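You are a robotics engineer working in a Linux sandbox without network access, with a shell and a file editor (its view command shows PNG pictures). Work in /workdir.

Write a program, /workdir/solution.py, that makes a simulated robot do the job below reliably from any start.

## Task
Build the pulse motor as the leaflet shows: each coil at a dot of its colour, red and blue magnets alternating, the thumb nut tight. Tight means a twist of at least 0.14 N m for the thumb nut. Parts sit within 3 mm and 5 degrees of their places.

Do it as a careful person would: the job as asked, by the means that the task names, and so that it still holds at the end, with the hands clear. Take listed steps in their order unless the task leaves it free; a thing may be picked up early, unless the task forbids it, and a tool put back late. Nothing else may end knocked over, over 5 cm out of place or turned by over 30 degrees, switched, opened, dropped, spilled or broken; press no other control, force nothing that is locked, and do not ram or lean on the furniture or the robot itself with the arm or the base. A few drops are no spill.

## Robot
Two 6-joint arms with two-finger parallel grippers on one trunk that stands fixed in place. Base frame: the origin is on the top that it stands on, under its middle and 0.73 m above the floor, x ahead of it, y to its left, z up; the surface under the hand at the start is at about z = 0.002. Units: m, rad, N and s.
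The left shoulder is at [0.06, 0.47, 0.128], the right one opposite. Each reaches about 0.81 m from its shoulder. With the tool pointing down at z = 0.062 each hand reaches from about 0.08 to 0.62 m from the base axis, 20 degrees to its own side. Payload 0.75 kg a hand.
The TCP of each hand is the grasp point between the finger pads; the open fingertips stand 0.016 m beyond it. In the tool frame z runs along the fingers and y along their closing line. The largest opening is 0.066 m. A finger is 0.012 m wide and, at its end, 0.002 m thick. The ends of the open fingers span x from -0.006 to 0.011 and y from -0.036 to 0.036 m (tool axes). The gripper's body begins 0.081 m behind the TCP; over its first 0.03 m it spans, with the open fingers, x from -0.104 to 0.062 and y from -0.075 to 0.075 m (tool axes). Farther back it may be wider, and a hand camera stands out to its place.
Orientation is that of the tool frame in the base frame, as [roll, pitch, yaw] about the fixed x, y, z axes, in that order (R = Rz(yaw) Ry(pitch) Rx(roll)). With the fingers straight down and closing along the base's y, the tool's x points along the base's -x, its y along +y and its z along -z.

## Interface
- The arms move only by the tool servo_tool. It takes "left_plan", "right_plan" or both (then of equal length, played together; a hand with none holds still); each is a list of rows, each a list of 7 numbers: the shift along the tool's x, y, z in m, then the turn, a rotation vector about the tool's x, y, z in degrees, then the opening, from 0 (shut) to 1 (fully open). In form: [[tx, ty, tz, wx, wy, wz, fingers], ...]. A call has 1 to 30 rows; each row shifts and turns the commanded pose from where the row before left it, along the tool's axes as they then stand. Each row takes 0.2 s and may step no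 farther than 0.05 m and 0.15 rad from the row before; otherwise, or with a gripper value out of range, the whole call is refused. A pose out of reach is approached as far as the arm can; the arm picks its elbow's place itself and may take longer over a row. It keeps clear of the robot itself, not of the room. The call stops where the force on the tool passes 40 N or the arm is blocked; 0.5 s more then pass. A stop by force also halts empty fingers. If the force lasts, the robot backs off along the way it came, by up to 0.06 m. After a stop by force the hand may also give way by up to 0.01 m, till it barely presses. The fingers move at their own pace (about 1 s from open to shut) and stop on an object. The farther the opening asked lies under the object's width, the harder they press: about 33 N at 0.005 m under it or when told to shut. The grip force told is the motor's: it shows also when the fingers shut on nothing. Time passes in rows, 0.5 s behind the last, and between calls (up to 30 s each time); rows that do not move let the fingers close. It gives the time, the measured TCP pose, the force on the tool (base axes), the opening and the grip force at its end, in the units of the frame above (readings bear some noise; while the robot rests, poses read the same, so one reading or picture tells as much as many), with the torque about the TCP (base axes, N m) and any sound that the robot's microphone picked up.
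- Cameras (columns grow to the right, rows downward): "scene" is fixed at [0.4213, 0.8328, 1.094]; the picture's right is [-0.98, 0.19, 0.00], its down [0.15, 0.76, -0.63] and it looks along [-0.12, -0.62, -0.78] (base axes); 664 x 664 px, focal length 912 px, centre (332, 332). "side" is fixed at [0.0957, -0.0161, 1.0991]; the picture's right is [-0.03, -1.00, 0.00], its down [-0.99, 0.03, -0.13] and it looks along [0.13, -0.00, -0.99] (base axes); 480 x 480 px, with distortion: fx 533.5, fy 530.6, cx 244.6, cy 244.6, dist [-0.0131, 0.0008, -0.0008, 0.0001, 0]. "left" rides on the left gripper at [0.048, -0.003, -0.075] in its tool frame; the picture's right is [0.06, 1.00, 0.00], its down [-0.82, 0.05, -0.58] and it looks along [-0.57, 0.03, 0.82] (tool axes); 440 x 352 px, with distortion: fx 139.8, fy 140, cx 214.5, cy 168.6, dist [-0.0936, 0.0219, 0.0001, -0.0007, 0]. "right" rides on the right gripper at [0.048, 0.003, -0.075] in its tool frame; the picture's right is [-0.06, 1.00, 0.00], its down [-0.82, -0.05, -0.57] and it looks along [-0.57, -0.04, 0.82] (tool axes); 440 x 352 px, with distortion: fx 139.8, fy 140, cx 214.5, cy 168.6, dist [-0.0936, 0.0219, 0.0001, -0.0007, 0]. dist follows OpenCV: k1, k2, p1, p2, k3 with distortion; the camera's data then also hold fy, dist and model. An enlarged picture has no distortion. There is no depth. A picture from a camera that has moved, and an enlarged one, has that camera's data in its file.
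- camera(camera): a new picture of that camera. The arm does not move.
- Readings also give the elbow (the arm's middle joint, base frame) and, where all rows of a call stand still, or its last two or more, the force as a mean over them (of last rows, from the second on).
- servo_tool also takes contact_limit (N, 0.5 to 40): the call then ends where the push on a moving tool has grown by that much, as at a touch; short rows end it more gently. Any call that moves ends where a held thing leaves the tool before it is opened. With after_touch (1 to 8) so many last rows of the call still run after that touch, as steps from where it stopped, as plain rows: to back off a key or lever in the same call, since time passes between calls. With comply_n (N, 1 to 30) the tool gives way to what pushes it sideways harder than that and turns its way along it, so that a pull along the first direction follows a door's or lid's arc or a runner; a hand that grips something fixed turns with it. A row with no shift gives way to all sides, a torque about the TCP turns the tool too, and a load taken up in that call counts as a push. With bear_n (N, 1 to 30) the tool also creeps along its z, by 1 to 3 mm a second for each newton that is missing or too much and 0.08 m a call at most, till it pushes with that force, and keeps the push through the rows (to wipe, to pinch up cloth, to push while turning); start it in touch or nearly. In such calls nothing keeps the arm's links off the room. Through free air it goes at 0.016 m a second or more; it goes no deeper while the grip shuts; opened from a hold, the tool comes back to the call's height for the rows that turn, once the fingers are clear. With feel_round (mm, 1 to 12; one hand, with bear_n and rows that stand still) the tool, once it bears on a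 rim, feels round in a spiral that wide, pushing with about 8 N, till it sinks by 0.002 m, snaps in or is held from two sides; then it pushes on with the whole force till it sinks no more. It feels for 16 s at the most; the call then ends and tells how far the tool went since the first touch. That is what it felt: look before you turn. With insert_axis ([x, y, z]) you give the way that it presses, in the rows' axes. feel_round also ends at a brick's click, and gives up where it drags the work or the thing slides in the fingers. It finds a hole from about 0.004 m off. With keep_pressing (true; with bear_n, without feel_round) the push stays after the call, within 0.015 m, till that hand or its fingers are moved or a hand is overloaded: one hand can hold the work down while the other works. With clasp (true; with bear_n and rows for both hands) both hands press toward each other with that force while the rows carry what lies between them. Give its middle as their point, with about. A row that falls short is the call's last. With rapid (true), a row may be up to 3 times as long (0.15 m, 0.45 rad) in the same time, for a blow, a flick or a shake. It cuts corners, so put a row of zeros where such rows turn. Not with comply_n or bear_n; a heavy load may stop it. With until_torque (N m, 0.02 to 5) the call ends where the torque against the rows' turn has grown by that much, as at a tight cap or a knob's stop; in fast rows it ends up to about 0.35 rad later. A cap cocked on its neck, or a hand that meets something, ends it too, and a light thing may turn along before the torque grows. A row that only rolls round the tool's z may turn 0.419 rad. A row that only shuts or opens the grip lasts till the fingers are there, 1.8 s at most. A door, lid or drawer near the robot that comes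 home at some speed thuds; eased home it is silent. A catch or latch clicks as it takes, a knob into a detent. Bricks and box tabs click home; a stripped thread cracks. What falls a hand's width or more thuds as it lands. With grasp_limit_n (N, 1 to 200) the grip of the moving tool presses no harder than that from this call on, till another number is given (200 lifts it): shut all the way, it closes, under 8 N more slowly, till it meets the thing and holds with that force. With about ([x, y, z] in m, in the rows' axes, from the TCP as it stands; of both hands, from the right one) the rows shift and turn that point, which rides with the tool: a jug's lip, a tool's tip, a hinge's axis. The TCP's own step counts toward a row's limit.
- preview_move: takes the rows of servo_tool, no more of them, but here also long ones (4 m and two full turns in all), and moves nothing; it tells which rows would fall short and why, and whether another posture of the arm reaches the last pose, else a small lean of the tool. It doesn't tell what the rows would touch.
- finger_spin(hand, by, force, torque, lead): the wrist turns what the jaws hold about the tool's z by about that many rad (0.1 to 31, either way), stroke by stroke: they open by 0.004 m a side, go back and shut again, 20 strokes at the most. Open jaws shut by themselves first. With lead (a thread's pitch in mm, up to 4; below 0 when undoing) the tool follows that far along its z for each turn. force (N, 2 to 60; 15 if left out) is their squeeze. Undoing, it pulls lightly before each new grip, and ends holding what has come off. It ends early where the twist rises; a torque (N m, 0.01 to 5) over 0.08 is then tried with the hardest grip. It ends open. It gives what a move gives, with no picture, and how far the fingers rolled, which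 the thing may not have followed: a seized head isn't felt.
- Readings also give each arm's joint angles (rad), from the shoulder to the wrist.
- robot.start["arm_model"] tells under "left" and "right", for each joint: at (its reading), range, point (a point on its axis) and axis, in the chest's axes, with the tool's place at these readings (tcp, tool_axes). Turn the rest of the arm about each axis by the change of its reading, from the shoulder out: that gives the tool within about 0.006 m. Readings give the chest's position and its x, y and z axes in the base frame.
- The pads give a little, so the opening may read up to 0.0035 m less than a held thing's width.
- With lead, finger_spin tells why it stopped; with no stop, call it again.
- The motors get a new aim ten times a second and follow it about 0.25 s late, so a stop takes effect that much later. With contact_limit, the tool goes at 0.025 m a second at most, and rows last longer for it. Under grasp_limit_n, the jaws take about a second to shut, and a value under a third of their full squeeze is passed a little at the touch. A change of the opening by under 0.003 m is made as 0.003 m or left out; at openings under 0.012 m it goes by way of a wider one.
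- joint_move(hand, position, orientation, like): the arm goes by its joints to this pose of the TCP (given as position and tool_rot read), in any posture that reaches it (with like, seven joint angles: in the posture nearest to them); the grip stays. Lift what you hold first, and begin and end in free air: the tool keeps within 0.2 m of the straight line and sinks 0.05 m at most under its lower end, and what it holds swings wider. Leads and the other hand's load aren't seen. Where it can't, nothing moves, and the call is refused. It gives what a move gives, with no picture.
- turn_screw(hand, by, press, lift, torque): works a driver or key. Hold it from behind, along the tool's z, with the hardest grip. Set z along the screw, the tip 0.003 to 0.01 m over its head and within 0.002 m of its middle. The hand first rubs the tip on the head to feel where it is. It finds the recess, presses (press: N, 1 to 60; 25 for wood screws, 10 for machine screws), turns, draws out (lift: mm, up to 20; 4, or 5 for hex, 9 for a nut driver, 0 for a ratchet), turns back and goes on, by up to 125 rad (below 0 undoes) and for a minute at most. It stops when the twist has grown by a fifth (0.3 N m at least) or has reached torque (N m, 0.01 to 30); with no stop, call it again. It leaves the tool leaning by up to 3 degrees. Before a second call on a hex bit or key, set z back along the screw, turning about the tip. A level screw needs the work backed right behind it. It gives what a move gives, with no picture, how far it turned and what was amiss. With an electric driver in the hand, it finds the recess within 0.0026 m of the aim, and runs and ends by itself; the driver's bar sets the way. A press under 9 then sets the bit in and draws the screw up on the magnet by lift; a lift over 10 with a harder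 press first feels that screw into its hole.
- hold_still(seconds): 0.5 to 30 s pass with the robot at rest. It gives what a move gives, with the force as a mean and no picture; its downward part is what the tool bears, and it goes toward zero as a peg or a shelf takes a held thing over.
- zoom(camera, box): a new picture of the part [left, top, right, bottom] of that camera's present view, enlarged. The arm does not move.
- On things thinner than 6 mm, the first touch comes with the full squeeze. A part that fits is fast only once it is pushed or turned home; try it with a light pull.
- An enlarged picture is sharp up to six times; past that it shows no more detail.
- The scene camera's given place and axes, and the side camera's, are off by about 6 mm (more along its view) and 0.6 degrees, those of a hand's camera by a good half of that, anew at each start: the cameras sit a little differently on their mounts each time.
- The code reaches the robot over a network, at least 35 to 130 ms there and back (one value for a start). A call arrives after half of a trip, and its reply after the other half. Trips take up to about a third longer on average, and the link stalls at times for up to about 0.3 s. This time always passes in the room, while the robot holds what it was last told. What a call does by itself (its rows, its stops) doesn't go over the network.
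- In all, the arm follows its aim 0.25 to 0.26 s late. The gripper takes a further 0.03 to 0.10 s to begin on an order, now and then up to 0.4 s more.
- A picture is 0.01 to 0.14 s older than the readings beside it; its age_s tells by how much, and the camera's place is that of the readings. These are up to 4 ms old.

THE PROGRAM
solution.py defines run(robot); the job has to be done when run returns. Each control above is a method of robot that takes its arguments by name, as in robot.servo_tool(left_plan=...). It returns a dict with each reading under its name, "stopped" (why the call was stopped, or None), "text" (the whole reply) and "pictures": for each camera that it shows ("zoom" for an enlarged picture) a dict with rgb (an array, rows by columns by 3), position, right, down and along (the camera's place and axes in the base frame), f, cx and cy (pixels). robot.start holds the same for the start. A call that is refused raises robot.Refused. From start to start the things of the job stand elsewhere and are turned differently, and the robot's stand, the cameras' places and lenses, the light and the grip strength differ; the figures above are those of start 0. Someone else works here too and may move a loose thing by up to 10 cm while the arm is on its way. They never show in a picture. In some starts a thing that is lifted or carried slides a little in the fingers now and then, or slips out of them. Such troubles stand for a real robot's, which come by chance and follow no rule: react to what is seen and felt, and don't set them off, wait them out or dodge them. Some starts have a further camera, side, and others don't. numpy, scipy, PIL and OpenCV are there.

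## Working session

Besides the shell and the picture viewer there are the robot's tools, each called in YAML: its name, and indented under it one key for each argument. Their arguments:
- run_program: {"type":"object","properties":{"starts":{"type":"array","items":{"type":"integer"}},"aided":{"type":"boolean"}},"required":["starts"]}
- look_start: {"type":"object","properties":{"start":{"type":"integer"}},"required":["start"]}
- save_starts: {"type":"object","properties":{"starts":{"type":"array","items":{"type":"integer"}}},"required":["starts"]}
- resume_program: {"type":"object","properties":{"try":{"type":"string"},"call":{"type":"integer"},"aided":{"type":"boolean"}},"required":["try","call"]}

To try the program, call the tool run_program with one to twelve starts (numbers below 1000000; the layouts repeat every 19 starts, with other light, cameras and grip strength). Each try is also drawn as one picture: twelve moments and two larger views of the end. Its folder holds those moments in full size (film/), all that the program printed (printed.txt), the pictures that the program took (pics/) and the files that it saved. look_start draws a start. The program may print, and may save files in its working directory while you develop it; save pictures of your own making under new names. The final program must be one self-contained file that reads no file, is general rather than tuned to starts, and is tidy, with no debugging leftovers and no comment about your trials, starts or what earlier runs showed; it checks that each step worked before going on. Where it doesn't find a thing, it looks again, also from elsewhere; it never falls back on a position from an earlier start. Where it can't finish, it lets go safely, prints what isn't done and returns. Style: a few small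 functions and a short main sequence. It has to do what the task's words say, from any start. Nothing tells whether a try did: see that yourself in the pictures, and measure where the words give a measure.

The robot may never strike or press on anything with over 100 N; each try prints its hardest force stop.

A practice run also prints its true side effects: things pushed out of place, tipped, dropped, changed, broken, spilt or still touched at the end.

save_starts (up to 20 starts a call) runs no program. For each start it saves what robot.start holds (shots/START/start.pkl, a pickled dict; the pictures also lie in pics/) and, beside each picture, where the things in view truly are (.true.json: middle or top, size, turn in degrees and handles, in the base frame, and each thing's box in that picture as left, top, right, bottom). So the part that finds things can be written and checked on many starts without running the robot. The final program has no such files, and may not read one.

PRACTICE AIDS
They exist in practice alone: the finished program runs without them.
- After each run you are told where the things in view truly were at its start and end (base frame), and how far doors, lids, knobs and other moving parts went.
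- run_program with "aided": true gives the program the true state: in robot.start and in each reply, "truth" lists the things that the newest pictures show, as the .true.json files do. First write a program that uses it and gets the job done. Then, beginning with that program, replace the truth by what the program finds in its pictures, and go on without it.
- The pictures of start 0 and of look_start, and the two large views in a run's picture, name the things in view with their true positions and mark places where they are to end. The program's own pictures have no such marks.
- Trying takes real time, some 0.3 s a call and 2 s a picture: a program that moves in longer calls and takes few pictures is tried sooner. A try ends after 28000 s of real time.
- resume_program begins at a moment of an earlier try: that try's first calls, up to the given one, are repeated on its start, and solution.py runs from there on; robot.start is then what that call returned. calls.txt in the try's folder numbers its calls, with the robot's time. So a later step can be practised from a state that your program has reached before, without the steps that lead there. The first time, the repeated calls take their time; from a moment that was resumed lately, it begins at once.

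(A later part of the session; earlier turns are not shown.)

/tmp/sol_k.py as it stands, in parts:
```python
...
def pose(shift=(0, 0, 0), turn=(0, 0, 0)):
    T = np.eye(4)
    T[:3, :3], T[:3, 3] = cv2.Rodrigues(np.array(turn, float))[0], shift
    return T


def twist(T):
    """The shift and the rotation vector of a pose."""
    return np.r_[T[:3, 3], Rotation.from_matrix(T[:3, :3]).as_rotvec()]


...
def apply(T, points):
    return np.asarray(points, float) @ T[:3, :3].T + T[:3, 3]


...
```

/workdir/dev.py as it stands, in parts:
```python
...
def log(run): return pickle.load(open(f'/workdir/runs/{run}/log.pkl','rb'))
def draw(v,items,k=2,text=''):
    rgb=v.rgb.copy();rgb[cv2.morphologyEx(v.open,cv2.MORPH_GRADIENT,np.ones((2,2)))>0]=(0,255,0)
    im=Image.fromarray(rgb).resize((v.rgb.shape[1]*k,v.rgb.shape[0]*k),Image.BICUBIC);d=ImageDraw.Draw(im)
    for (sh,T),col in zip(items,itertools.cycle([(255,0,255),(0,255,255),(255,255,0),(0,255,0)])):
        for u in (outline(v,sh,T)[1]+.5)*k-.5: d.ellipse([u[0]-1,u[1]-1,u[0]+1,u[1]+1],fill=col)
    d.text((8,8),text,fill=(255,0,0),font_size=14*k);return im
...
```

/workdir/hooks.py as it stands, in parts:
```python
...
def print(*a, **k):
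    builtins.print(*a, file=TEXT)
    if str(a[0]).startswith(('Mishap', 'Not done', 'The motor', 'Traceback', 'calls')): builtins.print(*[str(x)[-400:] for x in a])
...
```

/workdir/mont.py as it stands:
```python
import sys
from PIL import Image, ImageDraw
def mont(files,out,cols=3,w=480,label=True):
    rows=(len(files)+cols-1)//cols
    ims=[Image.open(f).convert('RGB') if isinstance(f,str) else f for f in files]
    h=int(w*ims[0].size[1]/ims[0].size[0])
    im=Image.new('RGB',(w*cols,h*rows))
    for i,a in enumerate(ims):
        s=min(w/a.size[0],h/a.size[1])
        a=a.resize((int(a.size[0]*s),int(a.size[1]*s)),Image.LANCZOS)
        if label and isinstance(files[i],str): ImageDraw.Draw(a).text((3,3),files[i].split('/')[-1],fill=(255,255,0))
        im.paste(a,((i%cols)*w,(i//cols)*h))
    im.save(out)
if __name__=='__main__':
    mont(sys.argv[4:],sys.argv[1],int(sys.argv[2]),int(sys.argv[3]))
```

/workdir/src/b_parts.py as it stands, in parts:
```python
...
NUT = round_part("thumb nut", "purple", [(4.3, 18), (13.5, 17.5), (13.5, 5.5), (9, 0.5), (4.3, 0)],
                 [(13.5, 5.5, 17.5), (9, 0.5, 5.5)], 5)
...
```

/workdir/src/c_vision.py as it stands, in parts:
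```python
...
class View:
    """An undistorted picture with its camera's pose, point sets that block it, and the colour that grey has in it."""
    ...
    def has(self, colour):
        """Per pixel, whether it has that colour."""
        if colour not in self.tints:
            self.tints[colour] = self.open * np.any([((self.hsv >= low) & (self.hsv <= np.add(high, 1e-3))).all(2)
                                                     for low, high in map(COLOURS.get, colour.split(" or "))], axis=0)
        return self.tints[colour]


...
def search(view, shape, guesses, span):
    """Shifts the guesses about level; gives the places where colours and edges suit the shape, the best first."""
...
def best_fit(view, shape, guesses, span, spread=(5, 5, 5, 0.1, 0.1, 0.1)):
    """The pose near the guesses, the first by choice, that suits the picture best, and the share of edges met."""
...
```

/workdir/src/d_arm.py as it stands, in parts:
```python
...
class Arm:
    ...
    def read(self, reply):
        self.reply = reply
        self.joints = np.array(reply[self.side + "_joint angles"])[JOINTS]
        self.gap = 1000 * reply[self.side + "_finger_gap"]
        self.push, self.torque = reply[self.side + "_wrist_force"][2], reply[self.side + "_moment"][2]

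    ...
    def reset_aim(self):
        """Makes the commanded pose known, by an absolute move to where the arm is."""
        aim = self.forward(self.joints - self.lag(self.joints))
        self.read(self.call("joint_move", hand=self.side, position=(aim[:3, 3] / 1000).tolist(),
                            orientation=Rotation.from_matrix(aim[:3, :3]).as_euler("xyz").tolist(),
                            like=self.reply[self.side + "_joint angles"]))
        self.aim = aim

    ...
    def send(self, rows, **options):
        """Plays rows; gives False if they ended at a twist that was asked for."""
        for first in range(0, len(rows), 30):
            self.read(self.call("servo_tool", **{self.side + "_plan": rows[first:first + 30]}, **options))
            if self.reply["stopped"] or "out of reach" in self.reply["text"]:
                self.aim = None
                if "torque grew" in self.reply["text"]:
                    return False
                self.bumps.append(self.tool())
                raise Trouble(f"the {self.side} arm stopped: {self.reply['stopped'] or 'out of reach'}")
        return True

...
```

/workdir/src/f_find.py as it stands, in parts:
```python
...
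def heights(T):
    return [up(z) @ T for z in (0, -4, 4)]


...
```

run_program:
  starts: [98,99,100,101,102,103,104,105,106,107,108,109]

```text
start 98: the program ran to its end; ended at 828 s after 522 calls; force stops 0; side effects: none; picture: runs/042_start98/film.png
truly, at the start (base frame, m): stator base middle [0.326, 0.006, 0.047], turned -90.0 degrees; yellow stator coil middle [0.116, 0.044, 0.011], turned 58.0 degrees; green stator coil middle [0.255, 0.217, 0.013], turned -24.0 degrees; white stator coil middle [0.438, 0.154, 0.013], turned -6.0 degrees; yellow stator coil middle [0.387, 0.235, 0.013], turned -11.0 degrees; green stator coil middle [0.083, 0.234, 0.011], turned 102.0 degrees; white stator coil middle [0.195, 0.11, 0.012], turned 125.0 degrees; brass spacer middle [0.53, 0.275, 0.013], turned 167.0 degrees; magnet rotor middle [0.415, -0.234, 0.016], turned 24.0 degrees; red magnet plug middle [0.186, -0.255, 0.012], turned 20.0 degrees; blue magnet plug middle [0.29, -0.232, 0.014], turned 34.0 degrees; red magnet plug middle [0.473, -0.056, 0.014], turned 3.0 degrees; blue magnet plug middle [0.285, -0.102, 0.014], turned 25.0 degrees; thrust collar middle [0.349, 0.15, 0.007], turned -135.0 degrees; thumb nut middle [0.432, 0.308, 0.011], turned 172.0 degrees; leaflet middle [0.624, -0.06, 0.133], turned -92.0 degrees
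truly, at the end (base frame, m): stator base middle [0.326, 0.006, 0.047], turned -91.0 degrees; yellow stator coil middle [0.333, -0.041, 0.029], turned -53.0 degrees; green stator coil middle [0.374, -0.018, 0.029], turned 15.0 degrees; white stator coil middle [0.375, 0.03, 0.029], turned 43.0 degrees; yellow stator coil middle [0.334, 0.055, 0.029], turned -152.0 degrees; green stator coil middle [0.292, 0.031, 0.029], turned 11.0 degrees; white stator coil middle [0.291, -0.017, 0.029], turned 174.0 degrees; brass spacer middle [0.334, 0.006, 0.031], turned 133.0 degrees; magnet rotor middle [0.334, 0.006, 0.058], turned -91.0 degrees; red magnet plug middle [0.334, -0.042, 0.059], turned 10.0 degrees; blue magnet plug middle [0.286, 0.007, 0.059], turned 55.0 degrees; red magnet plug middle [0.334, 0.054, 0.059], turned 21.0 degrees; blue magnet plug middle [0.382, 0.006, 0.059], turned 25.0 degrees; thrust collar middle [0.333, 0.007, 0.077], turned -97.0 degrees; thumb nut middle [0.333, 0.006, 0.091], turned -107.0 degrees; bleed resistor middle [0.363, 0.448, 0.013], turned -95.0 degrees
Mishap: the spacer is not where it was.
The thumb nut has taken a twist of 0.24 N m.
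The motor is built.

start 99: the program ran to its end; ended at 890 s after 553 calls; force stops 0; side effects: none; picture: runs/042_start99/film.png
truly, at the start (base frame, m): stator base middle [0.341, -0.055, 0.047], turned -99.0 degrees; yellow stator coil middle [0.148, 0.089, 0.012], turned -73.0 degrees; green stator coil middle [0.275, 0.212, 0.013], turned -48.0 degrees; white stator coil middle [0.43, 0.095, 0.013], turned 1.0 degrees; yellow stator coil middle [0.417, 0.18, 0.013], turned 33.0 degrees; green stator coil middle [0.137, 0.163, 0.011], turned -90.0 degrees; white stator coil middle [0.374, 0.108, 0.013], turned 159.0 degrees; brass spacer middle [0.252, 0.282, 0.014], turned 70.0 degrees; magnet rotor middle [0.307, -0.279, 0.016], turned -111.0 degrees; red magnet plug middle [0.063, -0.139, 0.012], turned -11.0 degrees; blue magnet plug middle [0.423, -0.247, 0.014], turned -160.0 degrees; red magnet plug middle [0.163, 0.017, 0.014], turned -110.0 degrees; blue magnet plug middle [0.175, -0.153, 0.014], turned 161.0 degrees; thrust collar middle [0.085, 0.265, 0.005], turned -154.0 degrees; thumb nut middle [0.419, 0.264, 0.011], turned 91.0 degrees; terminal nut middle [0.35, 0.33, 0.011], turned -90.0 degrees
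truly, at the end (base frame, m): stator base middle [0.341, -0.054, 0.047], turned -99.0 degrees; yellow stator coil middle [0.34, -0.103, 0.029], turned -63.0 degrees; green stator coil middle [0.311, -0.025, 0.029], turned 2.0 degrees; white stator coil middle [0.303, -0.072, 0.029], turned -29.0 degrees; yellow stator coil middle [0.355, -0.009, 0.029], turned 45.0 degrees; green stator coil middle [0.385, -0.086, 0.029], turned -19.0 degrees; white stator coil middle [0.393, -0.039, 0.029], turned 99.0 degrees; brass spacer middle [0.348, -0.056, 0.031], turned 128.0 degrees; magnet rotor middle [0.348, -0.055, 0.058], turned -90.0 degrees; red magnet plug middle [0.348, -0.103, 0.059], turned -121.0 degrees; blue magnet plug middle [0.396, -0.055, 0.059], turned -140.0 degrees; red magnet plug middle [0.348, -0.007, 0.059], turned -122.0 degrees; blue magnet plug middle [0.3, -0.055, 0.059], turned 162.0 degrees; thrust collar middle [0.348, -0.055, 0.077], turned 26.0 degrees; thumb nut middle [0.348, -0.056, 0.091], turned 177.0 degrees; fuse cartridge middle [0.37, 0.398, 0.018], turned -90.0 degrees
The thumb nut has taken a twist of 0.33 N m.
The motor is built.

start 100: the program ran to its end; ended at 867 s after 530 calls; force stops 0; side effects: none; picture: runs/042_start100/film.png
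truly, at the start (base frame, m): stator base middle [0.347, 0.01, 0.047], turned -90.0 degrees; yellow stator coil middle [0.201, 0.196, 0.013], turned 76.0 degrees; green stator coil middle [0.339, 0.199, 0.013], turned -44.0 degrees; white stator coil middle [0.415, 0.148, 0.013], turned 8.0 degrees; yellow stator coil middle [0.4, 0.26, 0.013], turned 84.0 degrees; green stator coil middle [0.189, 0.123, 0.011], turned -98.0 degrees; white stator coil middle [0.276, 0.141, 0.013], turned -123.0 degrees; brass spacer middle [0.119, 0.264, 0.013], turned 154.0 degrees; magnet rotor middle [0.365, -0.237, 0.016], turned -78.0 degrees; red magnet plug middle [0.217, 0.027, 0.014], turned -101.0 degrees; blue magnet plug middle [0.223, -0.069, 0.014], turned 18.0 degrees; red magnet plug middle [0.253, -0.248, 0.014], turned -159.0 degrees; blue magnet plug middle [0.328, -0.37, 0.014], turned 134.0 degrees; thrust collar middle [0.359, 0.138, 0.007], turned -120.0 degrees; thumb nut middle [0.465, 0.259, 0.011], turned 61.0 degrees; terminal nut middle [0.335, 0.38, 0.011], turned -90.0 degrees
truly, at the end (base frame, m): stator base middle [0.348, 0.009, 0.047], turned -90.0 degrees; yellow stator coil middle [0.356, -0.039, 0.029], turned 74.0 degrees; green stator coil middle [0.315, 0.033, 0.029], turned -175.0 degrees; white stator coil middle [0.315, -0.015, 0.029], turned 26.0 degrees; yellow stator coil middle [0.356, 0.057, 0.029], turned -47.0 degrees; green stator coil middle [0.397, -0.015, 0.029], turned -178.0 degrees; white stator coil middle [0.398, 0.033, 0.029], turned -64.0 degrees; brass spacer middle [0.356, 0.009, 0.031], turned 173.0 degrees; magnet rotor middle [0.356, 0.009, 0.058], turned 9.0 degrees; red magnet plug middle [0.349, 0.056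, 0.059], turned -3.0 degrees; blue magnet plug middle [0.308, 0.002, 0.059], turned 4.0 degrees; red magnet plug middle [0.363, -0.038, 0.059], turned 89.0 degrees; blue magnet plug middle [0.403, 0.016, 0.059], turned 114.0 degrees; thrust collar middle [0.356, 0.009, 0.077], turned -41.0 degrees; thumb nut middle [0.356, 0.009, 0.091], turned 98.0 degrees; bleed resistor middle [0.363, 0.448, 0.013], turned -95.0 degrees
Mishap: the green coil does not slide on.
The thumb nut has taken a twist of 0.24 N m.
The motor is built.

start 101: the program ran to its end; ended at 889 s after 555 calls; force stops 0; side effects: none; picture: runs/042_start101/film.png
truly, at the start (base frame, m): stator base middle [0.281, -0.053, 0.047], turned -92.0 degrees; yellow stator coil middle [0.11, -0.032, 0.011], turned 53.0 degrees; green stator coil middle [0.223, 0.098, 0.013], turned -5.0 degrees; white stator coil middle [0.41, 0.074, 0.013], turned -10.0 degrees; yellow stator coil middle [0.435, 0.157, 0.013], turned -85.0 degrees; green stator coil middle [0.298, 0.192, 0.013], turned -117.0 degrees; white stator coil middle [0.296, 0.102, 0.013], turned -146.0 degrees; brass spacer middle [0.502, 0.296, 0.013], turned -130.0 degrees; magnet rotor middle [0.094, -0.167, 0.015], turned -92.0 degrees; red magnet plug middle [0.436, 0.005, 0.014], turned 67.0 degrees; blue magnet plug middle [0.252, -0.298, 0.014], turned 132.0 degrees; red magnet plug middle [0.142, 0.088, 0.012], turned 126.0 degrees; blue magnet plug middle [0.429, -0.1, 0.014], turned -96.0 degrees; thrust collar middle [0.4, 0.219, 0.007], turned -150.0 degrees; thumb nut middle [0.453, 0.283, 0.011], turned -10.0 degrees; terminal nut middle [0.35, 0.33, 0.011], turned -90.0 degrees
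truly, at the end (base frame, m): stator base middle [0.281, -0.052, 0.047], turned -92.0 degrees; yellow stator coil middle [0.287, -0.1, 0.029], turned 90.0 degrees; green stator coil middle [0.33, -0.078, 0.029], turned 92.0 degrees; white stator coil middle [0.331, -0.03, 0.029], turned -101.0 degrees; yellow stator coil middle [0.29, -0.004, 0.029], turned -67.0 degrees; green stator coil middle [0.247, -0.027, 0.029], turned -69.0 degrees; white stator coil middle [0.246, -0.075, 0.029], turned -168.0 degrees; brass spacer middle [0.288, -0.053, 0.031], turned -153.0 degrees; magnet rotor middle [0.289, -0.052, 0.058], turned -120.0 degrees; red magnet plug middle [0.247, -0.028, 0.059], turned 171.0 degrees; blue magnet plug middle [0.265, -0.093, 0.059], turned 151.0 degrees; red magnet plug middle [0.33, -0.076, 0.059], turned 103.0 degrees; blue magnet plug middle [0.313, -0.01, 0.059], turned -86.0 degrees; thrust collar middle [0.289, -0.052, 0.077], turned 161.0 degrees; thumb nut middle [0.288, -0.053, 0.091], turned 96.0 degrees; fuse cartridge middle [0.37, 0.398, 0.018], turned -90.0 degrees
Mishap: the white coil is not where it was.
The thumb nut has taken a twist of 0.25 N m.
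The motor is built.

start 102: the program ran to its end; ended at 857 s after 526 calls; force stops 0; side effects: none; picture: runs/042_start102/film.png
truly, at the start (base frame, m): stator base middle [0.316, -0.018, 0.047], turned -100.0 degrees; yellow stator coil middle [0.197, 0.114, 0.012], turned -107.0 degrees; green stator coil middle [0.34, 0.256, 0.013], turned -73.0 degrees; white stator coil middle [0.398, 0.183, 0.013], turned -73.0 degrees; yellow stator coil middle [0.474, 0.196, 0.013], turned 98.0 degrees; green stator coil middle [0.199, 0.192, 0.012], turned -122.0 degrees; white stator coil middle [0.275, 0.138, 0.013], turned -128.0 degrees; brass spacer middle [0.259, 0.287, 0.015], turned -80.0 degrees; magnet rotor middle [0.348, -0.309, 0.016], turned 102.0 degrees; red magnet plug middle [0.465, 0.0, 0.014], turned 172.0 degrees; blue magnet plug middle [0.284, -0.146, 0.014], turned 88.0 degrees; red magnet plug middle [0.131, -0.331, 0.012], turned 43.0 degrees; blue magnet plug middle [0.481, -0.189, 0.014], turned -82.0 degrees; thrust collar middle [0.452, 0.053, 0.007], turned -114.0 degrees; thumb nut middle [0.397, 0.253, 0.011], turned 96.0 degrees; terminal nut middle [0.335, 0.38, 0.011], turned -90.0 degrees
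truly, at the end (base frame, m): stator base middle [0.314, -0.014, 0.047], turned -103.0 degrees; yellow stator coil middle [0.311, -0.062, 0.029], turned -110.0 degrees; green stator coil middle [0.357, -0.049, 0.029], turned -36.0 degrees; white stator coil middle [0.368, -0.002, 0.029], turned -36.0 degrees; yellow stator coil middle [0.333, 0.031, 0.029], turned 156.0 degrees; green stator coil middle [0.287, 0.017, 0.029], turned 125.0 degrees; white stator coil middle [0.276, -0.029, 0.029], turned -102.0 degrees; brass spacer middle [0.322, -0.016, 0.031], turned -83.0 degrees; magnet rotor middle [0.322, -0.016, 0.058], turned 77.0 degrees; red magnet plug middle [0.369, -0.027, 0.059], turned 172.0 degrees; blue magnet plug middle [0.333, 0.031, 0.059], turned 85.0 degrees; red magnet plug middle [0.275, -0.005, 0.059], turned -20.0 degrees; blue magnet plug middle [0.311, -0.063, 0.059], turned -65.0 degrees; thrust collar middle [0.322, -0.016, 0.077], turned -126.0 degrees; thumb nut middle [0.322, -0.015, 0.091], turned 73.0 degrees; bleed resistor middle [0.363, 0.448, 0.013], turned -95.0 degrees
Mishap: the white coil does not slide on.
The thumb nut has taken a twist of 0.31 N m.
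The motor is built.

start 103: the program ran to its end; ended at 839 s after 502 calls; force stops 0; side effects: none; picture: runs/042_start103/film.png
truly, at the start (base frame, m): stator base middle [0.347, 0.01, 0.047], turned -90.0 degrees; yellow stator coil middle [0.175, -0.033, 0.011], turned 106.0 degrees; green stator coil middle [0.341, 0.22, 0.013], turned -53.0 degrees; white stator coil middle [0.477, 0.054, 0.013], turned 137.0 degrees; yellow stator coil middle [0.427, 0.128, 0.013], turned 64.0 degrees; green stator coil middle [0.212, 0.201, 0.013], turned 146.0 degrees; white stator coil middle [0.213, 0.062, 0.013], turned -164.0 degrees; brass spacer middle [0.429, 0.184, 0.015], turned -131.0 degrees; magnet rotor middle [0.388, -0.213, 0.016], turned -89.0 degrees; red magnet plug middle [0.133, -0.318, 0.012], turned -150.0 degrees; blue magnet plug middle [0.467, -0.088, 0.014], turned 128.0 degrees; red magnet plug middle [0.171, -0.172, 0.012], turned 98.0 degrees; blue magnet plug middle [0.261, -0.121, 0.014], turned 143.0 degrees; thrust collar middle [0.362, 0.164, 0.007], turned 43.0 degrees; thumb nut middle [0.384, 0.298, 0.011], turned -107.0 degrees; leaflet middle [0.625, -0.009, 0.133], turned -90.0 degrees
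truly, at the end (base frame, m): stator base middle [0.348, 0.01, 0.047], turned -90.0 degrees; yellow stator coil middle [0.355, -0.038, 0.029], turned -44.0 degrees; green stator coil middle [0.314, 0.034, 0.029], turned 176.0 degrees; white stator coil middle [0.314, -0.014, 0.029], turned 175.0 degrees; yellow stator coil middle [0.355, 0.058, 0.029], turned -67.0 degrees; green stator coil middle [0.396, -0.014, 0.029], turned -174.0 degrees; white stator coil middle [0.397, 0.034, 0.029], turned -84.0 degrees; brass spacer middle [0.355, 0.01, 0.031], turned -142.0 degrees; magnet rotor middle [0.355, 0.01, 0.058], turned -112.0 degrees; red magnet plug middle [0.311, 0.028, 0.059], turned 78.0 degrees; blue magnet plug middle [0.373, 0.055, 0.059], turned 137.0 degrees; red magnet plug middle [0.4, -0.007, 0.059], turned 66.0 degrees; blue magnet plug middle [0.337, -0.034, 0.059], turned 142.0 degrees; thrust collar middle [0.355, 0.01, 0.077], turned 119.0 degrees; thumb nut middle [0.355, 0.01, 0.091], turned -68.0 degrees; voltmeter middle [0.303, 0.448, 0.014], turned -86.0 degrees
The thumb nut has taken a twist of 0.24 N m.
The motor is built.

start 104: the program ran to its end; ended at 864 s after 519 calls; force stops 0; side effects: none; picture: runs/042_start104/film.png
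truly, at the start (base frame, m): stator base middle [0.345, 0.022, 0.047], turned -86.0 degrees; yellow stator coil middle [0.151, 0.087, 0.013], turned 78.0 degrees; green stator coil middle [0.16, 0.291, 0.013], turned -27.0 degrees; white stator coil middle [0.351, 0.215, 0.013], turned 96.0 degrees; yellow stator coil middle [0.387, 0.277, 0.013], turned -91.0 degrees; green stator coil middle [0.151, 0.158, 0.013], turned 44.0 degrees; white stator coil middle [0.263, 0.204, 0.013], turned -6.0 degrees; brass spacer middle [0.212, 0.366, 0.015], turned -10.0 degrees; magnet rotor middle [0.409, -0.318, 0.016], turned 160.0 degrees; red magnet plug middle [0.178, -0.078, 0.014], turned -103.0 degrees; blue magnet plug middle [0.243, -0.132, 0.014], turned 60.0 degrees; red magnet plug middle [0.2, -0.206, 0.014], turned -36.0 degrees; blue magnet plug middle [0.352, -0.126, 0.014], turned -55.0 degrees; thrust collar middle [0.332, 0.139, 0.007], turned -84.0 degrees; thumb nut middle [0.22, 0.272, 0.011], turned 12.0 degrees; terminal nut middle [0.35, 0.38, 0.011], turned -90.0 degrees
truly, at the end (base frame, m): stator base middle [0.344, 0.02, 0.047], turned -85.0 degrees; yellow stator coil middle [0.356, -0.027, 0.029], turned -6.0 degrees; green stator coil middle [0.309, 0.041, 0.029], turned -111.0 degrees; white stator coil middle [0.391, 0.048, 0.029], turned 142.0 degrees; yellow stator coil middle [0.347, 0.068, 0.029], turned -56.0 degrees; green stator coil middle [0.395, 0.0, 0.029], turned -70.0 degrees; white stator coil middle [0.312, -0.007, 0.029], turned 10.0 degrees; brass spacer middle [0.352, 0.021, 0.031], turned 36.0 degrees; magnet rotor middle [0.351, 0.021, 0.058], turned -166.0 degrees; red magnet plug middle [0.339, 0.067, 0.059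], turned -30.0 degrees; blue magnet plug middle [0.398, 0.032, 0.059], turned -93.0 degrees; red magnet plug middle [0.364, -0.026, 0.059], turned -48.0 degrees; blue magnet plug middle [0.305, 0.009, 0.059], turned -42.0 degrees; thrust collar middle [0.352, 0.02, 0.077], turned -28.0 degrees; thumb nut middle [0.352, 0.021, 0.091], turned 107.0 degrees; fuse cartridge middle [0.37, 0.448, 0.018], turned -90.0 degrees
The thumb nut has taken a twist of 0.24 N m.
The motor is built.

start 105: the program ran to its end; ended at 971 s after 526 calls; force stops 14, the hardest at 47 N; side effects: none; picture: runs/042_start105/film.png
truly, at the start (base frame, m): stator base middle [0.354, 0.008, 0.047], turned -91.0 degrees; yellow stator coil middle [0.21, 0.138, 0.013], turned -25.0 degrees; green stator coil middle [0.335, 0.215, 0.013], turned -40.0 degrees; white stator coil middle [0.392, 0.134, 0.013], turned -61.0 degrees; yellow stator coil middle [0.397, 0.215, 0.013], turned 3.0 degrees; green stator coil middle [0.252, 0.212, 0.013], turned 124.0 degrees; white stator coil middle [0.205, 0.027, 0.013], turned -101.0 degrees; brass spacer middle [0.468, 0.021, 0.015], turned 165.0 degrees; magnet rotor middle [0.372, -0.195, 0.016], turned 169.0 degrees; red magnet plug middle [0.229, -0.258, 0.014], turned 159.0 degrees; blue magnet plug middle [0.105, -0.278, 0.012], turned -53.0 degrees; red magnet plug middle [0.3, -0.305, 0.014], turned 0.0 degrees; blue magnet plug middle [0.238, -0.149, 0.014], turned -166.0 degrees; thrust collar middle [0.412, 0.263, 0.007], turned -102.0 degrees; thumb nut middle [0.489, 0.223, 0.011], turned -104.0 degrees; leaflet middle [0.619, 0.01, 0.133], turned -90.0 degrees
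truly, at the end (base frame, m): stator base middle [0.245, 0.075, 0.047], turned -143.0 degrees; yellow stator coil middle [0.212, 0.04, 0.029], turned -68.0 degrees; green stator coil middle [0.244, 0.117, 0.029], turned 147.0 degrees; white stator coil middle [0.294, 0.051, 0.029], turned -61.0 degrees; yellow stator coil middle [0.288, 0.099, 0.029], turned -30.0 degrees; green stator coil middle [0.257, 0.022, 0.029], turned 131.0 degrees; white stator coil middle [0.206, 0.088, 0.029], turned -105.0 degrees; brass spacer middle [0.25, 0.07, 0.031], turned 102.0 degrees; magnet rotor middle [0.25, 0.07, 0.058], turned -141.0 degrees; red magnet plug middle [0.281, 0.033, 0.059], turned -21.0 degrees; blue magnet plug middle [0.287, 0.1, 0.059], turned 159.0 degrees; red magnet plug middle [0.22, 0.107, 0.059], turned 45.0 degrees; blue magnet plug middle [0.213, 0.04, 0.059], turned 101.0 degrees; thrust collar middle [0.25, 0.07, 0.077], turned -9.0 degrees; thumb nut middle [0.25, 0.069, 0.098], turned 39.0 degrees; voltmeter middle [0.303, 0.448, 0.014], turned -86.0 degrees
ne.
Mishap: the right arm stopped: stopped in row 16 (right hand): the force on the tool passed its limit at 40 N (the readings are from after the stop); the commanded pose is now the measured one.
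Mishap: the right arm stopped: stopped in row 13 (right hand): the force on the tool passed its limit at 40 N (the readings are from after the stop); the commanded pose is now the measured one.
Mishap: the right arm stopped: stopped in row 7 (right hand): the force on the tool passed its limit at 40 N (the readings are from after the stop); the commanded pose is now the measured one.
Mishap: the right arm stopped: stopped in row 11 (right hand): the force on the tool passed its limit at 40 N (the readings are from after the stop); the commanded pose is now the measured one.
Mishap: the right arm stopped: stopped in row 14 (right hand): the force on the tool passed its limit at 40 N (the readings are from after the stop); the commanded pose is now the measured one.
Mishap: the right arm stopped: stopped in row 6 (right hand): the force on the tool passed its limit at 40 N (the readings are from after the stop); the commanded pose is now the measured one.
Mishap: the right arm stopped: stopped in row 5 (right hand): the force on the tool passed its limit at 40 N (the readings are from after the stop); the commanded pose is now the measured one.
Mishap: the right arm stopped: stopped in row 9 (right hand): the arm was blocked (hand on something outside); the commanded pose is now the measured one.
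Mishap: the right arm stopped: stopped in row 9 (right hand): the force on the tool passed its limit at 43 N (the readings are from after the stop); the commanded pose is now the measured one.
Mishap: the right arm stopped: stopped in row 6 (right hand): the force on the tool passed its limit at 40 N (the readings are from after the stop); the commanded pose is now the measured one.
Mishap: the right arm stopped: stopped in row 6 (right hand): the force on the tool passed its limit at 40 N (the readings are from after the stop); the commanded pose is now the measured one.
Mishap: the right arm stopped: stopped in row 9 (right hand): the force on the tool passed its limit at 45 N (the readings are from after the stop); the commanded pose is now the measured one.
Mishap: the right arm stopped: stopped in row 9 (right hand): the force on the tool passed its limit at 47 N (the readings are from after the stop); the commanded pose is now the measured one.
Not done: thumb nut.

start 106: the program ran to its end; ended at 899 s after 525 calls; force stops 0; side effects: none; picture: runs/042_start106/film.png
truly, at the start (base frame, m): stator base middle [0.321, -0.126, 0.047], turned -3.0 degrees; yellow stator coil middle [0.182, 0.056, 0.013], turned -64.0 degrees; green stator coil middle [0.252, 0.183, 0.013], turned 61.0 degrees; white stator coil middle [0.388, 0.035, 0.013], turned -88.0 degrees; yellow stator coil middle [0.433, 0.114, 0.013], turned 92.0 degrees; green stator coil middle [0.116, 0.024, 0.011], turned 97.0 degrees; white stator coil middle [0.249, 0.101, 0.013], turned 19.0 degrees; brass spacer middle [0.399, 0.181, 0.015], turned 4.0 degrees; magnet rotor middle [0.279, -0.408, 0.016], turned 148.0 degrees; red magnet plug middle [0.115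, -0.243, 0.012], turned -49.0 degrees; blue magnet plug middle [0.223, -0.242, 0.014], turned 89.0 degrees; red magnet plug middle [0.125, -0.068, 0.012], turned 109.0 degrees; blue magnet plug middle [0.075, -0.176, 0.012], turned -66.0 degrees; thrust collar middle [0.203, 0.284, 0.007], turned 123.0 degrees; thumb nut middle [0.346, 0.205, 0.011], turned 75.0 degrees; fuse cartridge middle [0.37, 0.398, 0.018], turned -90.0 degrees
truly, at the end (base frame, m): stator base middle [0.322, -0.126, 0.047], turned -3.0 degrees; yellow stator coil middle [0.37, -0.12, 0.029], turned -95.0 degrees; green stator coil middle [0.296, -0.158, 0.029], turned 67.0 degrees; white stator coil middle [0.344, -0.16, 0.029], turned -70.0 degrees; yellow stator coil middle [0.274, -0.116, 0.029], turned 88.0 degrees; green stator coil middle [0.348, -0.077, 0.029], turned 131.0 degrees; white stator coil middle [0.301, -0.075, 0.029], turned -74.0 degrees; brass spacer middle [0.322, -0.118, 0.031], turned 11.0 degrees; magnet rotor middle [0.322, -0.118, 0.058], turned 171.0 degrees; red magnet plug middle [0.316, -0.165, 0.059], turned -78.0 degrees; blue magnet plug middle [0.275, -0.111, 0.059], turned 85.0 degrees; red magnet plug middle [0.33, -0.07, 0.059], turned 124.0 degrees; blue magnet plug middle [0.37, -0.125, 0.059], turned -125.0 degrees; thrust collar middle [0.322, -0.118, 0.077], turned -62.0 degrees; thumb nut middle [0.322, -0.118, 0.091], turned -158.0 degrees; fuse cartridge middle [0.37, 0.398, 0.018], turned -90.0 degrees
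Mishap: the yellow coil is not where it was.
The thumb nut has taken a twist of 0.36 N m.
The motor is built.

start 107: the program ran to its end; ended at 872 s after 565 calls; force stops 0; side effects: none; picture: runs/042_start107/film.png
truly, at the start (base frame, m): stator base middle [0.333, 0.003, 0.047], turned -89.0 degrees; yellow stator coil middle [0.154, 0.133, 0.011], turned 10.0 degrees; green stator coil middle [0.242, 0.185, 0.013], turned -13.0 degrees; white stator coil middle [0.449, 0.136, 0.013], turned 6.0 degrees; yellow stator coil middle [0.308, 0.237, 0.013], turned 46.0 degrees; green stator coil middle [0.174, 0.222, 0.011], turned -35.0 degrees; white stator coil middle [0.365, 0.167, 0.013], turned 108.0 degrees; brass spacer middle [0.183, 0.291, 0.013], turned 135.0 degrees; magnet rotor middle [0.402, -0.203, 0.016], turned -64.0 degrees; red magnet plug middle [0.468, 0.035, 0.014], turned 31.0 degrees; blue magnet plug middle [0.248, -0.311, 0.014], turned 1.0 degrees; red magnet plug middle [0.201, -0.332, 0.013], turned -17.0 degrees; blue magnet plug middle [0.228, -0.256, 0.014], turned 168.0 degrees; thrust collar middle [0.238, 0.284, 0.007], turned -180.0 degrees; thumb nut middle [0.452, 0.345, 0.011], turned -70.0 degrees; terminal nut middle [0.335, 0.38, 0.011], turned -90.0 degrees
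truly, at the end (base frame, m): stator base middle [0.333, 0.003, 0.047], turned -89.0 degrees; yellow stator coil middle [0.341, -0.045, 0.029], turned 59.0 degrees; green stator coil middle [0.382, -0.021, 0.029], turned -103.0 degrees; white stator coil middle [0.299, -0.022, 0.029], turned 23.0 degrees; yellow stator coil middle [0.339, 0.051, 0.029], turned -74.0 degrees; green stator coil middle [0.299, 0.026, 0.029], turned -144.0 degrees; white stator coil middle [0.382, 0.027, 0.029], turned 150.0 degrees; brass spacer middle [0.34, 0.002, 0.031], turned -145.0 degrees; magnet rotor middle [0.341, 0.003, 0.058], turned 178.0 degrees; red magnet plug middle [0.339, -0.045, 0.059], turned 48.0 degrees; blue magnet plug middle [0.293, 0.005, 0.059], turned 20.0 degrees; red magnet plug middle [0.343, 0.051, 0.059], turned -127.0 degrees; blue magnet plug middle [0.388, 0.001, 0.059], turned 144.0 degrees; thrust collar middle [0.34, 0.003, 0.077], turned -87.0 degrees; thumb nut middle [0.34, 0.003, 0.091], turned -66.0 degrees; voltmeter middle [0.303, 0.448, 0.014], turned -86.0 degrees
Mishap: the yellow coil slid in the fingers.
Mishap: the collar does not slide on.
The thumb nut has taken a twist of 0.23 N m.
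The motor is built.

start 108: the program ran to its end; ended at 890 s after 518 calls; force stops 0; side effects: none; picture: runs/042_start108/film.png
truly, at the start (base frame, m): stator base middle [0.316, -0.034, 0.047], turned -86.0 degrees; yellow stator coil middle [0.215, 0.109, 0.013], turned -103.0 degrees; green stator coil middle [0.335, 0.212, 0.013], turned -48.0 degrees; white stator coil middle [0.481, -0.001, 0.013], turned -95.0 degrees; yellow stator coil middle [0.464, 0.109, 0.013], turned 69.0 degrees; green stator coil middle [0.243, 0.257, 0.013], turned 72.0 degrees; white stator coil middle [0.293, 0.146, 0.013], turned 121.0 degrees; brass spacer middle [0.229, 0.164, 0.015], turned -106.0 degrees; magnet rotor middle [0.406, -0.237, 0.016], turned 47.0 degrees; red magnet plug middle [0.199, -0.161, 0.013], turned -67.0 degrees; blue magnet plug middle [0.157, 0.092, 0.012], turned -25.0 degrees; red magnet plug middle [0.448, -0.055, 0.014], turned -124.0 degrees; blue magnet plug middle [0.153, -0.012, 0.012], turned 39.0 degrees; thrust collar middle [0.059, 0.1, 0.005], turned 44.0 degrees; thumb nut middle [0.483, 0.31, 0.011], turned 164.0 degrees; leaflet middle [0.619, 0.01, 0.133], turned -90.0 degrees
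truly, at the end (base frame, m): stator base middle [0.316, -0.033, 0.047], turned -86.0 degrees; yellow stator coil middle [0.327, -0.08, 0.029], turned -120.0 degrees; green stator coil middle [0.367, -0.054, 0.029], turned -35.0 degrees; white stator coil middle [0.284, -0.06, 0.029], turned -102.0 degrees; yellow stator coil middle [0.321, 0.015, 0.029], turned -68.0 degrees; green stator coil middle [0.28, -0.012, 0.029], turned 114.0 degrees; white stator coil middle [0.364, -0.007, 0.029], turned 175.0 degrees; brass spacer middle [0.324, -0.032, 0.031], turned -92.0 degrees; magnet rotor middle [0.324, -0.033, 0.058], turned 64.0 degrees; red magnet plug middle [0.344, 0.01, 0.059], turned -165.0 degrees; blue magnet plug middle [0.367, -0.054, 0.059], turned -52.0 degrees; red magnet plug middle [0.303, -0.076, 0.059], turned -119.0 degrees; blue magnet plug middle [0.281, -0.012, 0.059], turned 24.0 degrees; thrust collar middle [0.323, -0.033, 0.077], turned 8.0 degrees; thumb nut middle [0.324, -0.033, 0.091], turned -103.0 degrees; voltmeter middle [0.303, 0.448, 0.014], turned -86.0 degrees
The thumb nut has taken a twist of 0.37 N m.
The motor is built.

start 109: the program ran to its end; ended at 876 s after 548 calls; force stops 0; side effects: none; picture: runs/042_start109/film.png
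truly, at the start (base frame, m): stator base middle [0.298, -0.04, 0.047], turned -90.0 degrees; yellow stator coil middle [0.136, 0.103, 0.011], turned 122.0 degrees; green stator coil middle [0.193, 0.166, 0.013], turned 159.0 degrees; white stator coil middle [0.342, 0.086, 0.013], turned 6.0 degrees; yellow stator coil middle [0.404, 0.104, 0.013], turned 52.0 degrees; green stator coil middle [0.178, 0.226, 0.013], turned -83.0 degrees; white stator coil middle [0.262, 0.083, 0.013], turned 153.0 degrees; brass spacer middle [0.142, 0.02, 0.013], turned 164.0 degrees; magnet rotor middle [0.367, -0.263, 0.016], turned 21.0 degrees; red magnet plug middle [0.326, 0.154, 0.014], turned 28.0 degrees; blue magnet plug middle [0.235, -0.174, 0.014], turned 149.0 degrees; red magnet plug middle [0.197, -0.389, 0.014], turned 170.0 degrees; blue magnet plug middle [0.198, -0.248, 0.014], turned 48.0 degrees; thrust collar middle [0.11, 0.163, 0.005], turned -140.0 degrees; thumb nut middle [0.388, 0.266, 0.011], turned -179.0 degrees; leaflet middle [0.569, -0.04, 0.133], turned -90.0 degrees
truly, at the end (base frame, m): stator base middle [0.297, -0.04, 0.047], turned -90.0 degrees; yellow stator coil middle [0.305, -0.088, 0.029], turned 102.0 degrees; green stator coil middle [0.347, -0.064, 0.029], turned -131.0 degrees; white stator coil middle [0.347, -0.016, 0.029], turned 86.0 degrees; yellow stator coil middle [0.305, 0.008, 0.029], turned -79.0 degrees; green stator coil middle [0.264, -0.016, 0.029], turned -33.0 degrees; white stator coil middle [0.264, -0.063, 0.029], turned 123.0 degrees; brass spacer middle [0.304, -0.04, 0.031], turned 144.0 degrees; magnet rotor middle [0.305, -0.04, 0.058], turned 42.0 degrees; red magnet plug middle [0.341, -0.008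, 0.059], turned 128.0 degrees; blue magnet plug middle [0.273, -0.004, 0.059], turned 149.0 degrees; red magnet plug middle [0.269, -0.072, 0.059], turned -158.0 degrees; blue magnet plug middle [0.337, -0.076, 0.059], turned 52.0 degrees; thrust collar middle [0.305, -0.039, 0.077], turned -180.0 degrees; thumb nut middle [0.305, -0.04, 0.091], turned -62.0 degrees; fuse cartridge middle [0.37, 0.398, 0.018], turned -90.0 degrees
Mishap: the white coil is not where it was.
The thumb nut has taken a twist of 0.23 N m.
The motor is built.
```

```bash
cd /workdir; cut -c1-130 runs/042_start105/printed.txt | head -6; tail -48 runs/042_start105/calls.txt | tr '\n' ';' | sed 's/servo_tool/S/g; s/joint_move/J/g'; ls runs/042_start105/film; ls runs/042_start105/pics | tail -6
```

```text
Mishap: the white coil slid in the fingers.
Mishap: the right arm stopped: stopped in row 18 (right hand): the force on the tool passed its limit at 40 N (the readings are fr
Mishap: the right arm stopped: stopped in row 10 (right hand): the force on the tool passed its limit at 40 N (the readings are fr
Mishap: the right arm stopped: stopped in row 16 (right hand): the force on the tool passed its limit at 40 N (the readings are fr
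Mishap: the right arm stopped: stopped in row 13 (right hand): the force on the tool passed its limit at 40 N (the readings are fr
Mishap: the right arm stopped: stopped in row 7 (right hand): the force on the tool passed its limit at 40 N (the readings are fro
479 823.8 s J;480 825.2 s S;481 839.0 s S;482 839.8 s S;483 840.6 s J;484 842.2 s S;485 843.0 s S;486 844.2 s S;487 858.1 s S;488 858.9 s S;489 859.8 s J;490 861.5 s S;491 862.3 s S;492 863.5 s S;493 878.0 s S;494 878.0 s zoom;495 881.0 s S;496 881.8 s S;497 882.6 s J;498 884.4 s S;499 897.4 s S;500 898.2 s S;501 899.0 s J;502 900.8 s S;503 901.6 s S;504 902.8 s S;505 915.7 s S;506 916.5 s S;507 917.3 s J;508 919.1 s S;509 919.9 s S;510 921.1 s S;511 935.8 s S;512 935.9 s zoom;513 938.6 s S;514 939.4 s S;515 940.2 s J;516 942.0 s S;517 957.3 s S;518 959.6 s S;519 960.3 s S;520 961.3 s S;521 962.2 s J;522 964.0 s S;523 964.7 s S;524 965.5 s S;525 966.5 s S;526 970.8 s S;00_0s.png
01_36s.png
02_83s.png
03_117s.png
04_157s.png
05_225s.png
06_282s.png
07_400s.png
08_499s.png
09_629s.png
10_878s.png
11_971s.png
522_zoom.json
522_zoom.png
542_zoom.json
542_zoom.png
561_zoom.json
561_zoom.png
```

View /workdir/runs/042_start105/film.png

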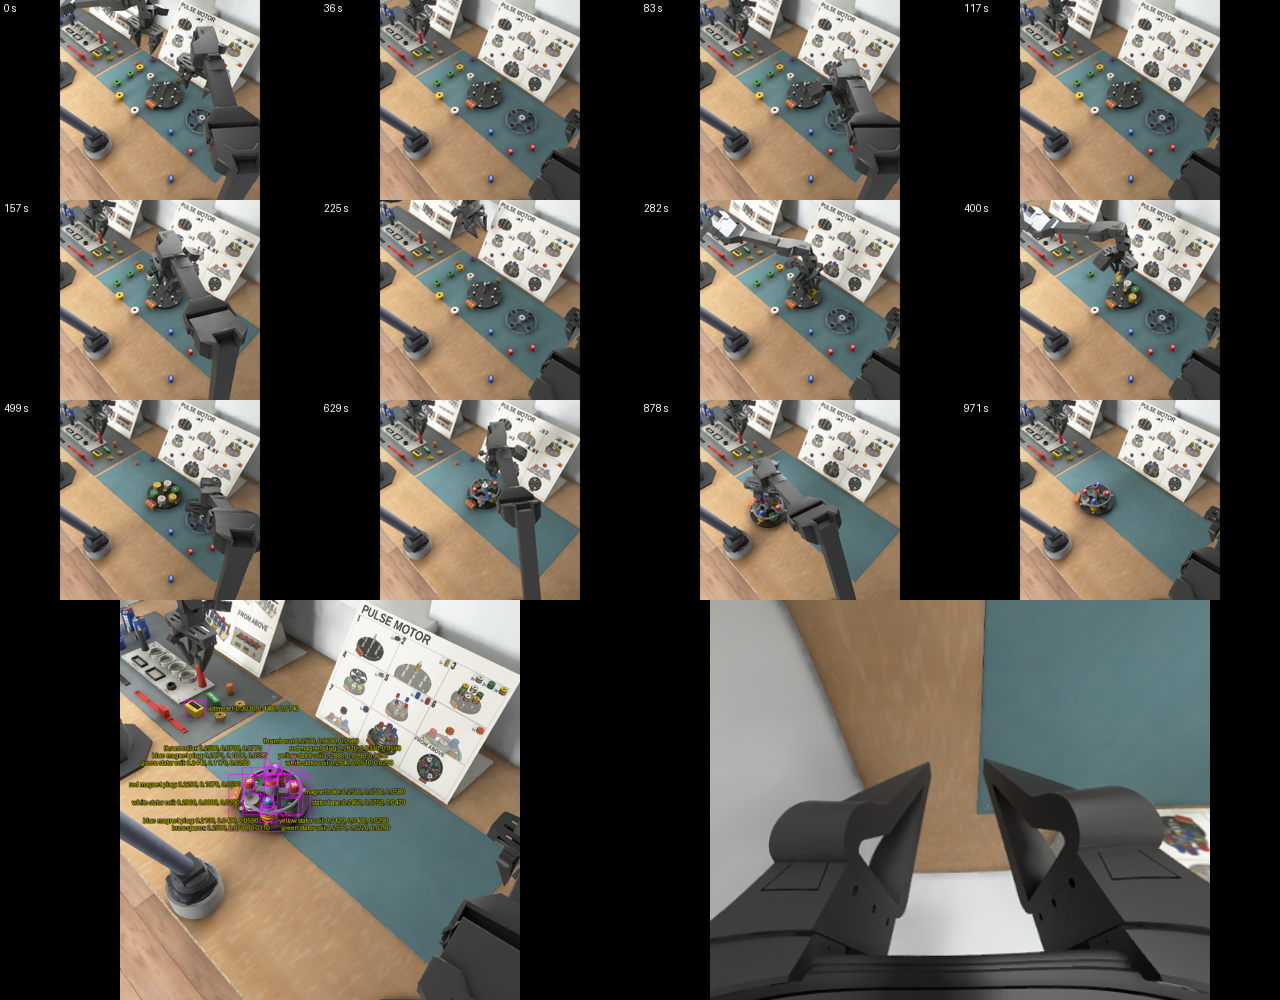

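```bash
cd /workdir && sed -n '405,470p' runs/042_start105/calls.txt | tr '\n' ';' | sed 's/servo_tool/S/g; s/joint_move/J/g; s/ s / /g'; python3 - <<'E'
from dev import *
import os,json
J=sorted(glob.glob('runs/042_start105/pics/*zoom.png'),key=lambda f:int(os.path.basename(f).split('_')[0]))
C=[l.split()[0] for l in open('runs/042_start105/calls.txt') if 'zoom' in l]
ims=[]
for f,c in list(zip(J,C))[-16:-4]:
    im=Image.open(f).convert('RGB'); p=json.load(open(f[:-3]+'json'))['position']; ImageDraw.Draw(im).text((5,5),c+' '+str([round(1000*x) for x in p]),fill=(255,0,0),font_size=26); ims.append(im)
mont(ims,'v/a.png',6,300)
E
```

```text
405 671.4 S;406 672.8 S;407 673.6 S;408 674.6 S;409 676.2 S;410 676.3 zoom;411 680.7 S;412 680.8 zoom;413 682.9 S;414 683.7 S;415 684.7 S;416 686.1 S;417 686.2 zoom;418 690.1 S;419 690.2 zoom;420 697.4 S;421 700.4 S;422 700.6 zoom;423 700.8 zoom;424 703.0 S;425 703.8 S;426 704.6 S;427 705.4 S;428 706.2 S;429 716.8 S;430 717.7 S;431 718.5 S;432 719.5 S;433 720.9 S;434 721.0 zoom;435 728.2 S;436 732.6 S;437 736.0 S;438 736.0 zoom;439 737.9 S;440 738.7 S;441 739.5 S;442 740.5 S;443 741.7 S;444 741.8 zoom;445 746.5 S;446 747.3 S;447 748.1 J;448 749.4 S;449 752.5 S;450 753.2 S;451 754.1 J;452 755.5 S;453 759.5 S;454 760.2 S;455 761.1 J;456 762.5 S;457 775.0 S;458 775.8 S;459 776.6 J;460 778.0 S;461 784.3 S;462 784.4 zoom;463 788.1 S;464 788.9 S;465 789.7 J;466 790.9 S;467 794.1 S;468 794.9 S;469 795.7 J;470 797.1 S;
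```

View /workdir/v/a.png

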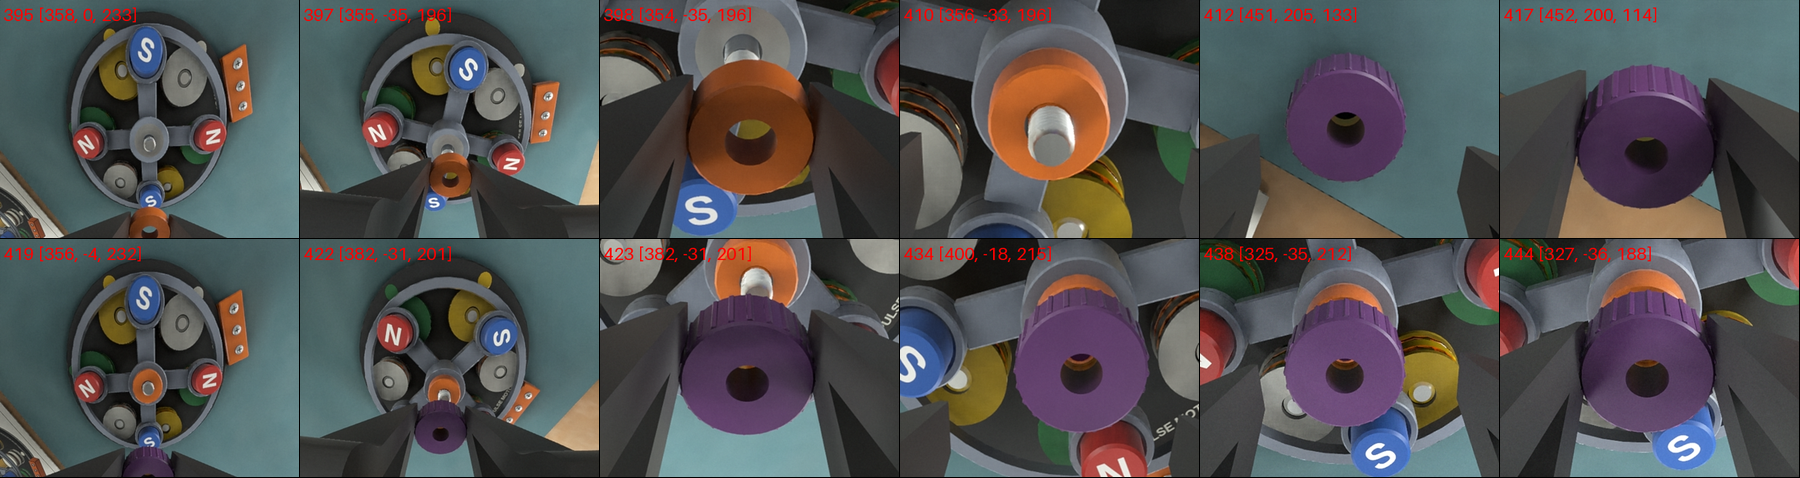

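```bash
cd /workdir && python3 - <<'E'
import glob,re,numpy as np
np.set_printoptions(precision=1,suppress=True,linewidth=200)
from collections import defaultdict
D=defaultdict(list)
for f in sorted(glob.glob('runs/0[34]*/log.txt')+glob.glob('runs/02[79]*/log.txt')):
    L=open(f).read().split('\n')
    for i,l in enumerate(L[:-1]):
        if l.startswith('  placed') and L[i+1].startswith('  sits'):
            m=re.search(r'\[pic \d+ (.*) q ([\d.]+)',L[i-1]); n=m.group(1).split()[-1]
            x=[float(v) for v in re.findall(r'-?[\d.]+(?:e[-+]\d+)?',L[i+1])]
            D[n].append((np.hypot(x[0],x[1]),x[2],float(l.split('tilt')[1]),float(m.group(2))))
for n,v in D.items():
    v=np.sort(np.array(v),0); print(n,len(v),'xy',v[-4:,0],'z',v[:2,1],np.median(v[:,1]),v[-4:,1],'tilt',v[-5:,2],'q',100*v[:3,3])
E
python3 - <<'E'
from dev import *
import os,json
J=sorted(glob.glob('runs/042_start105/pics/*zoom.png'),key=lambda f:int(os.path.basename(f).split('_')[0]))
C=[l.split()[0] for l in open('runs/042_start105/calls.txt') if 'zoom' in l]
ims=[]
for c in ('423','434','438'):
    f=J[C.index(c)]; j=json.load(open(f[:-3]+'json')); cam=np.eye(4); cam[:3,:3]=Rotation.from_matrix(np.transpose([j[k] for k in('right','down','along')])).as_matrix(); cam[:3,3]=1000*np.array(j['position'])
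    rgb=np.array(Image.open(f).convert('RGB')); v=View(dict(j,rgb=rgb),cam,[],np.ones(3)); m=v.has('purple'); ys,xs=np.nonzero(m)
    d=v.f*15/np.sqrt(len(xs)/np.pi); p=apply(cam,[(xs.mean()-j['cx'])/v.f*d,(ys.mean()-j['cy'])/v.f*d,d])-(0,0,11)
    out=[]
    for dz in (-4,0,4):
        T,q=best_fit(v,NUT,heights(pose(p+(p-cam[:3,3])*dz/100)),6); print(c,T[:3,3],np.degrees(twist(T)[3:5]),'%.2f'%q); out.append((NUT,T))
    v.rgb=rgb; ims.append(draw(v,out))
mont(ims,'v/a.png',3,450)
E
```

```text
spacer 72 xy [2.5 3.1 3.7 3.9] z [-2.4 -1.5] -0.56 [0.9 1.3 1.4 2.8] tilt [6.6 7.1 7.2 7.3 8.2] q [66. 68. 70.]
coil 434 xy [2.8 2.8 3.2 3.2] z [-2.8 -1.9] -0.26 [1.  1.1 1.1 1.7] tilt [3.1 3.1 3.2 3.3 4.3] q [79. 79. 80.]
rotor 71 xy [1.5 1.6 1.6 1.9] z [-2.2 -1.9] -0.45 [0.7 0.7 0.8 0.9] tilt [0.6 0.6 0.7 0.8 0.8] q [63. 87. 90.]
magnet 278 xy [4.2 4.5 4.7 5.1] z [-3.7 -3.4] -0.87 [1.  1.  1.1 1.3] tilt [6.3 6.6 6.8 7.  7.9] q [59. 59. 59.]
collar 68 xy [1.5 1.5 1.7 1.9] z [-2.1 -1.9] -0.375 [0.6 0.7 0.8 0.9] tilt [3.3 3.3 4.2 4.3 4.4] q [54. 67. 68.]
nut 65 xy [1.8 2.2 2.2 4.6] z [6.7 6.7] 7.73 [8.5 8.5 8.7 9. ] tilt [1.5 1.7 1.7 2.  2.2] q [74. 75. 76.]
423 [359.84  19.07 101.57] [0.04 0.73] 0.75
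423 [359.83  19.07 101.56] [0.01 0.75] 0.75
423 [359.83  19.07 101.57] [0.04 0.77] 0.75
434 [355.62   5.96  85.6 ] [-0.05  2.27] 0.84
434 [355.62   5.95  85.6 ] [-0.1   2.27] 0.84
434 [355.61   5.97  85.58] [-0.05  2.28] 0.84
438 [354.87   9.31  88.82] [2.18 1.04] 0.79
438 [354.83   9.29  88.85] [2.16 1.12] 0.80
438 [354.9    9.32  88.78] [2.19 0.95] 0.81
```

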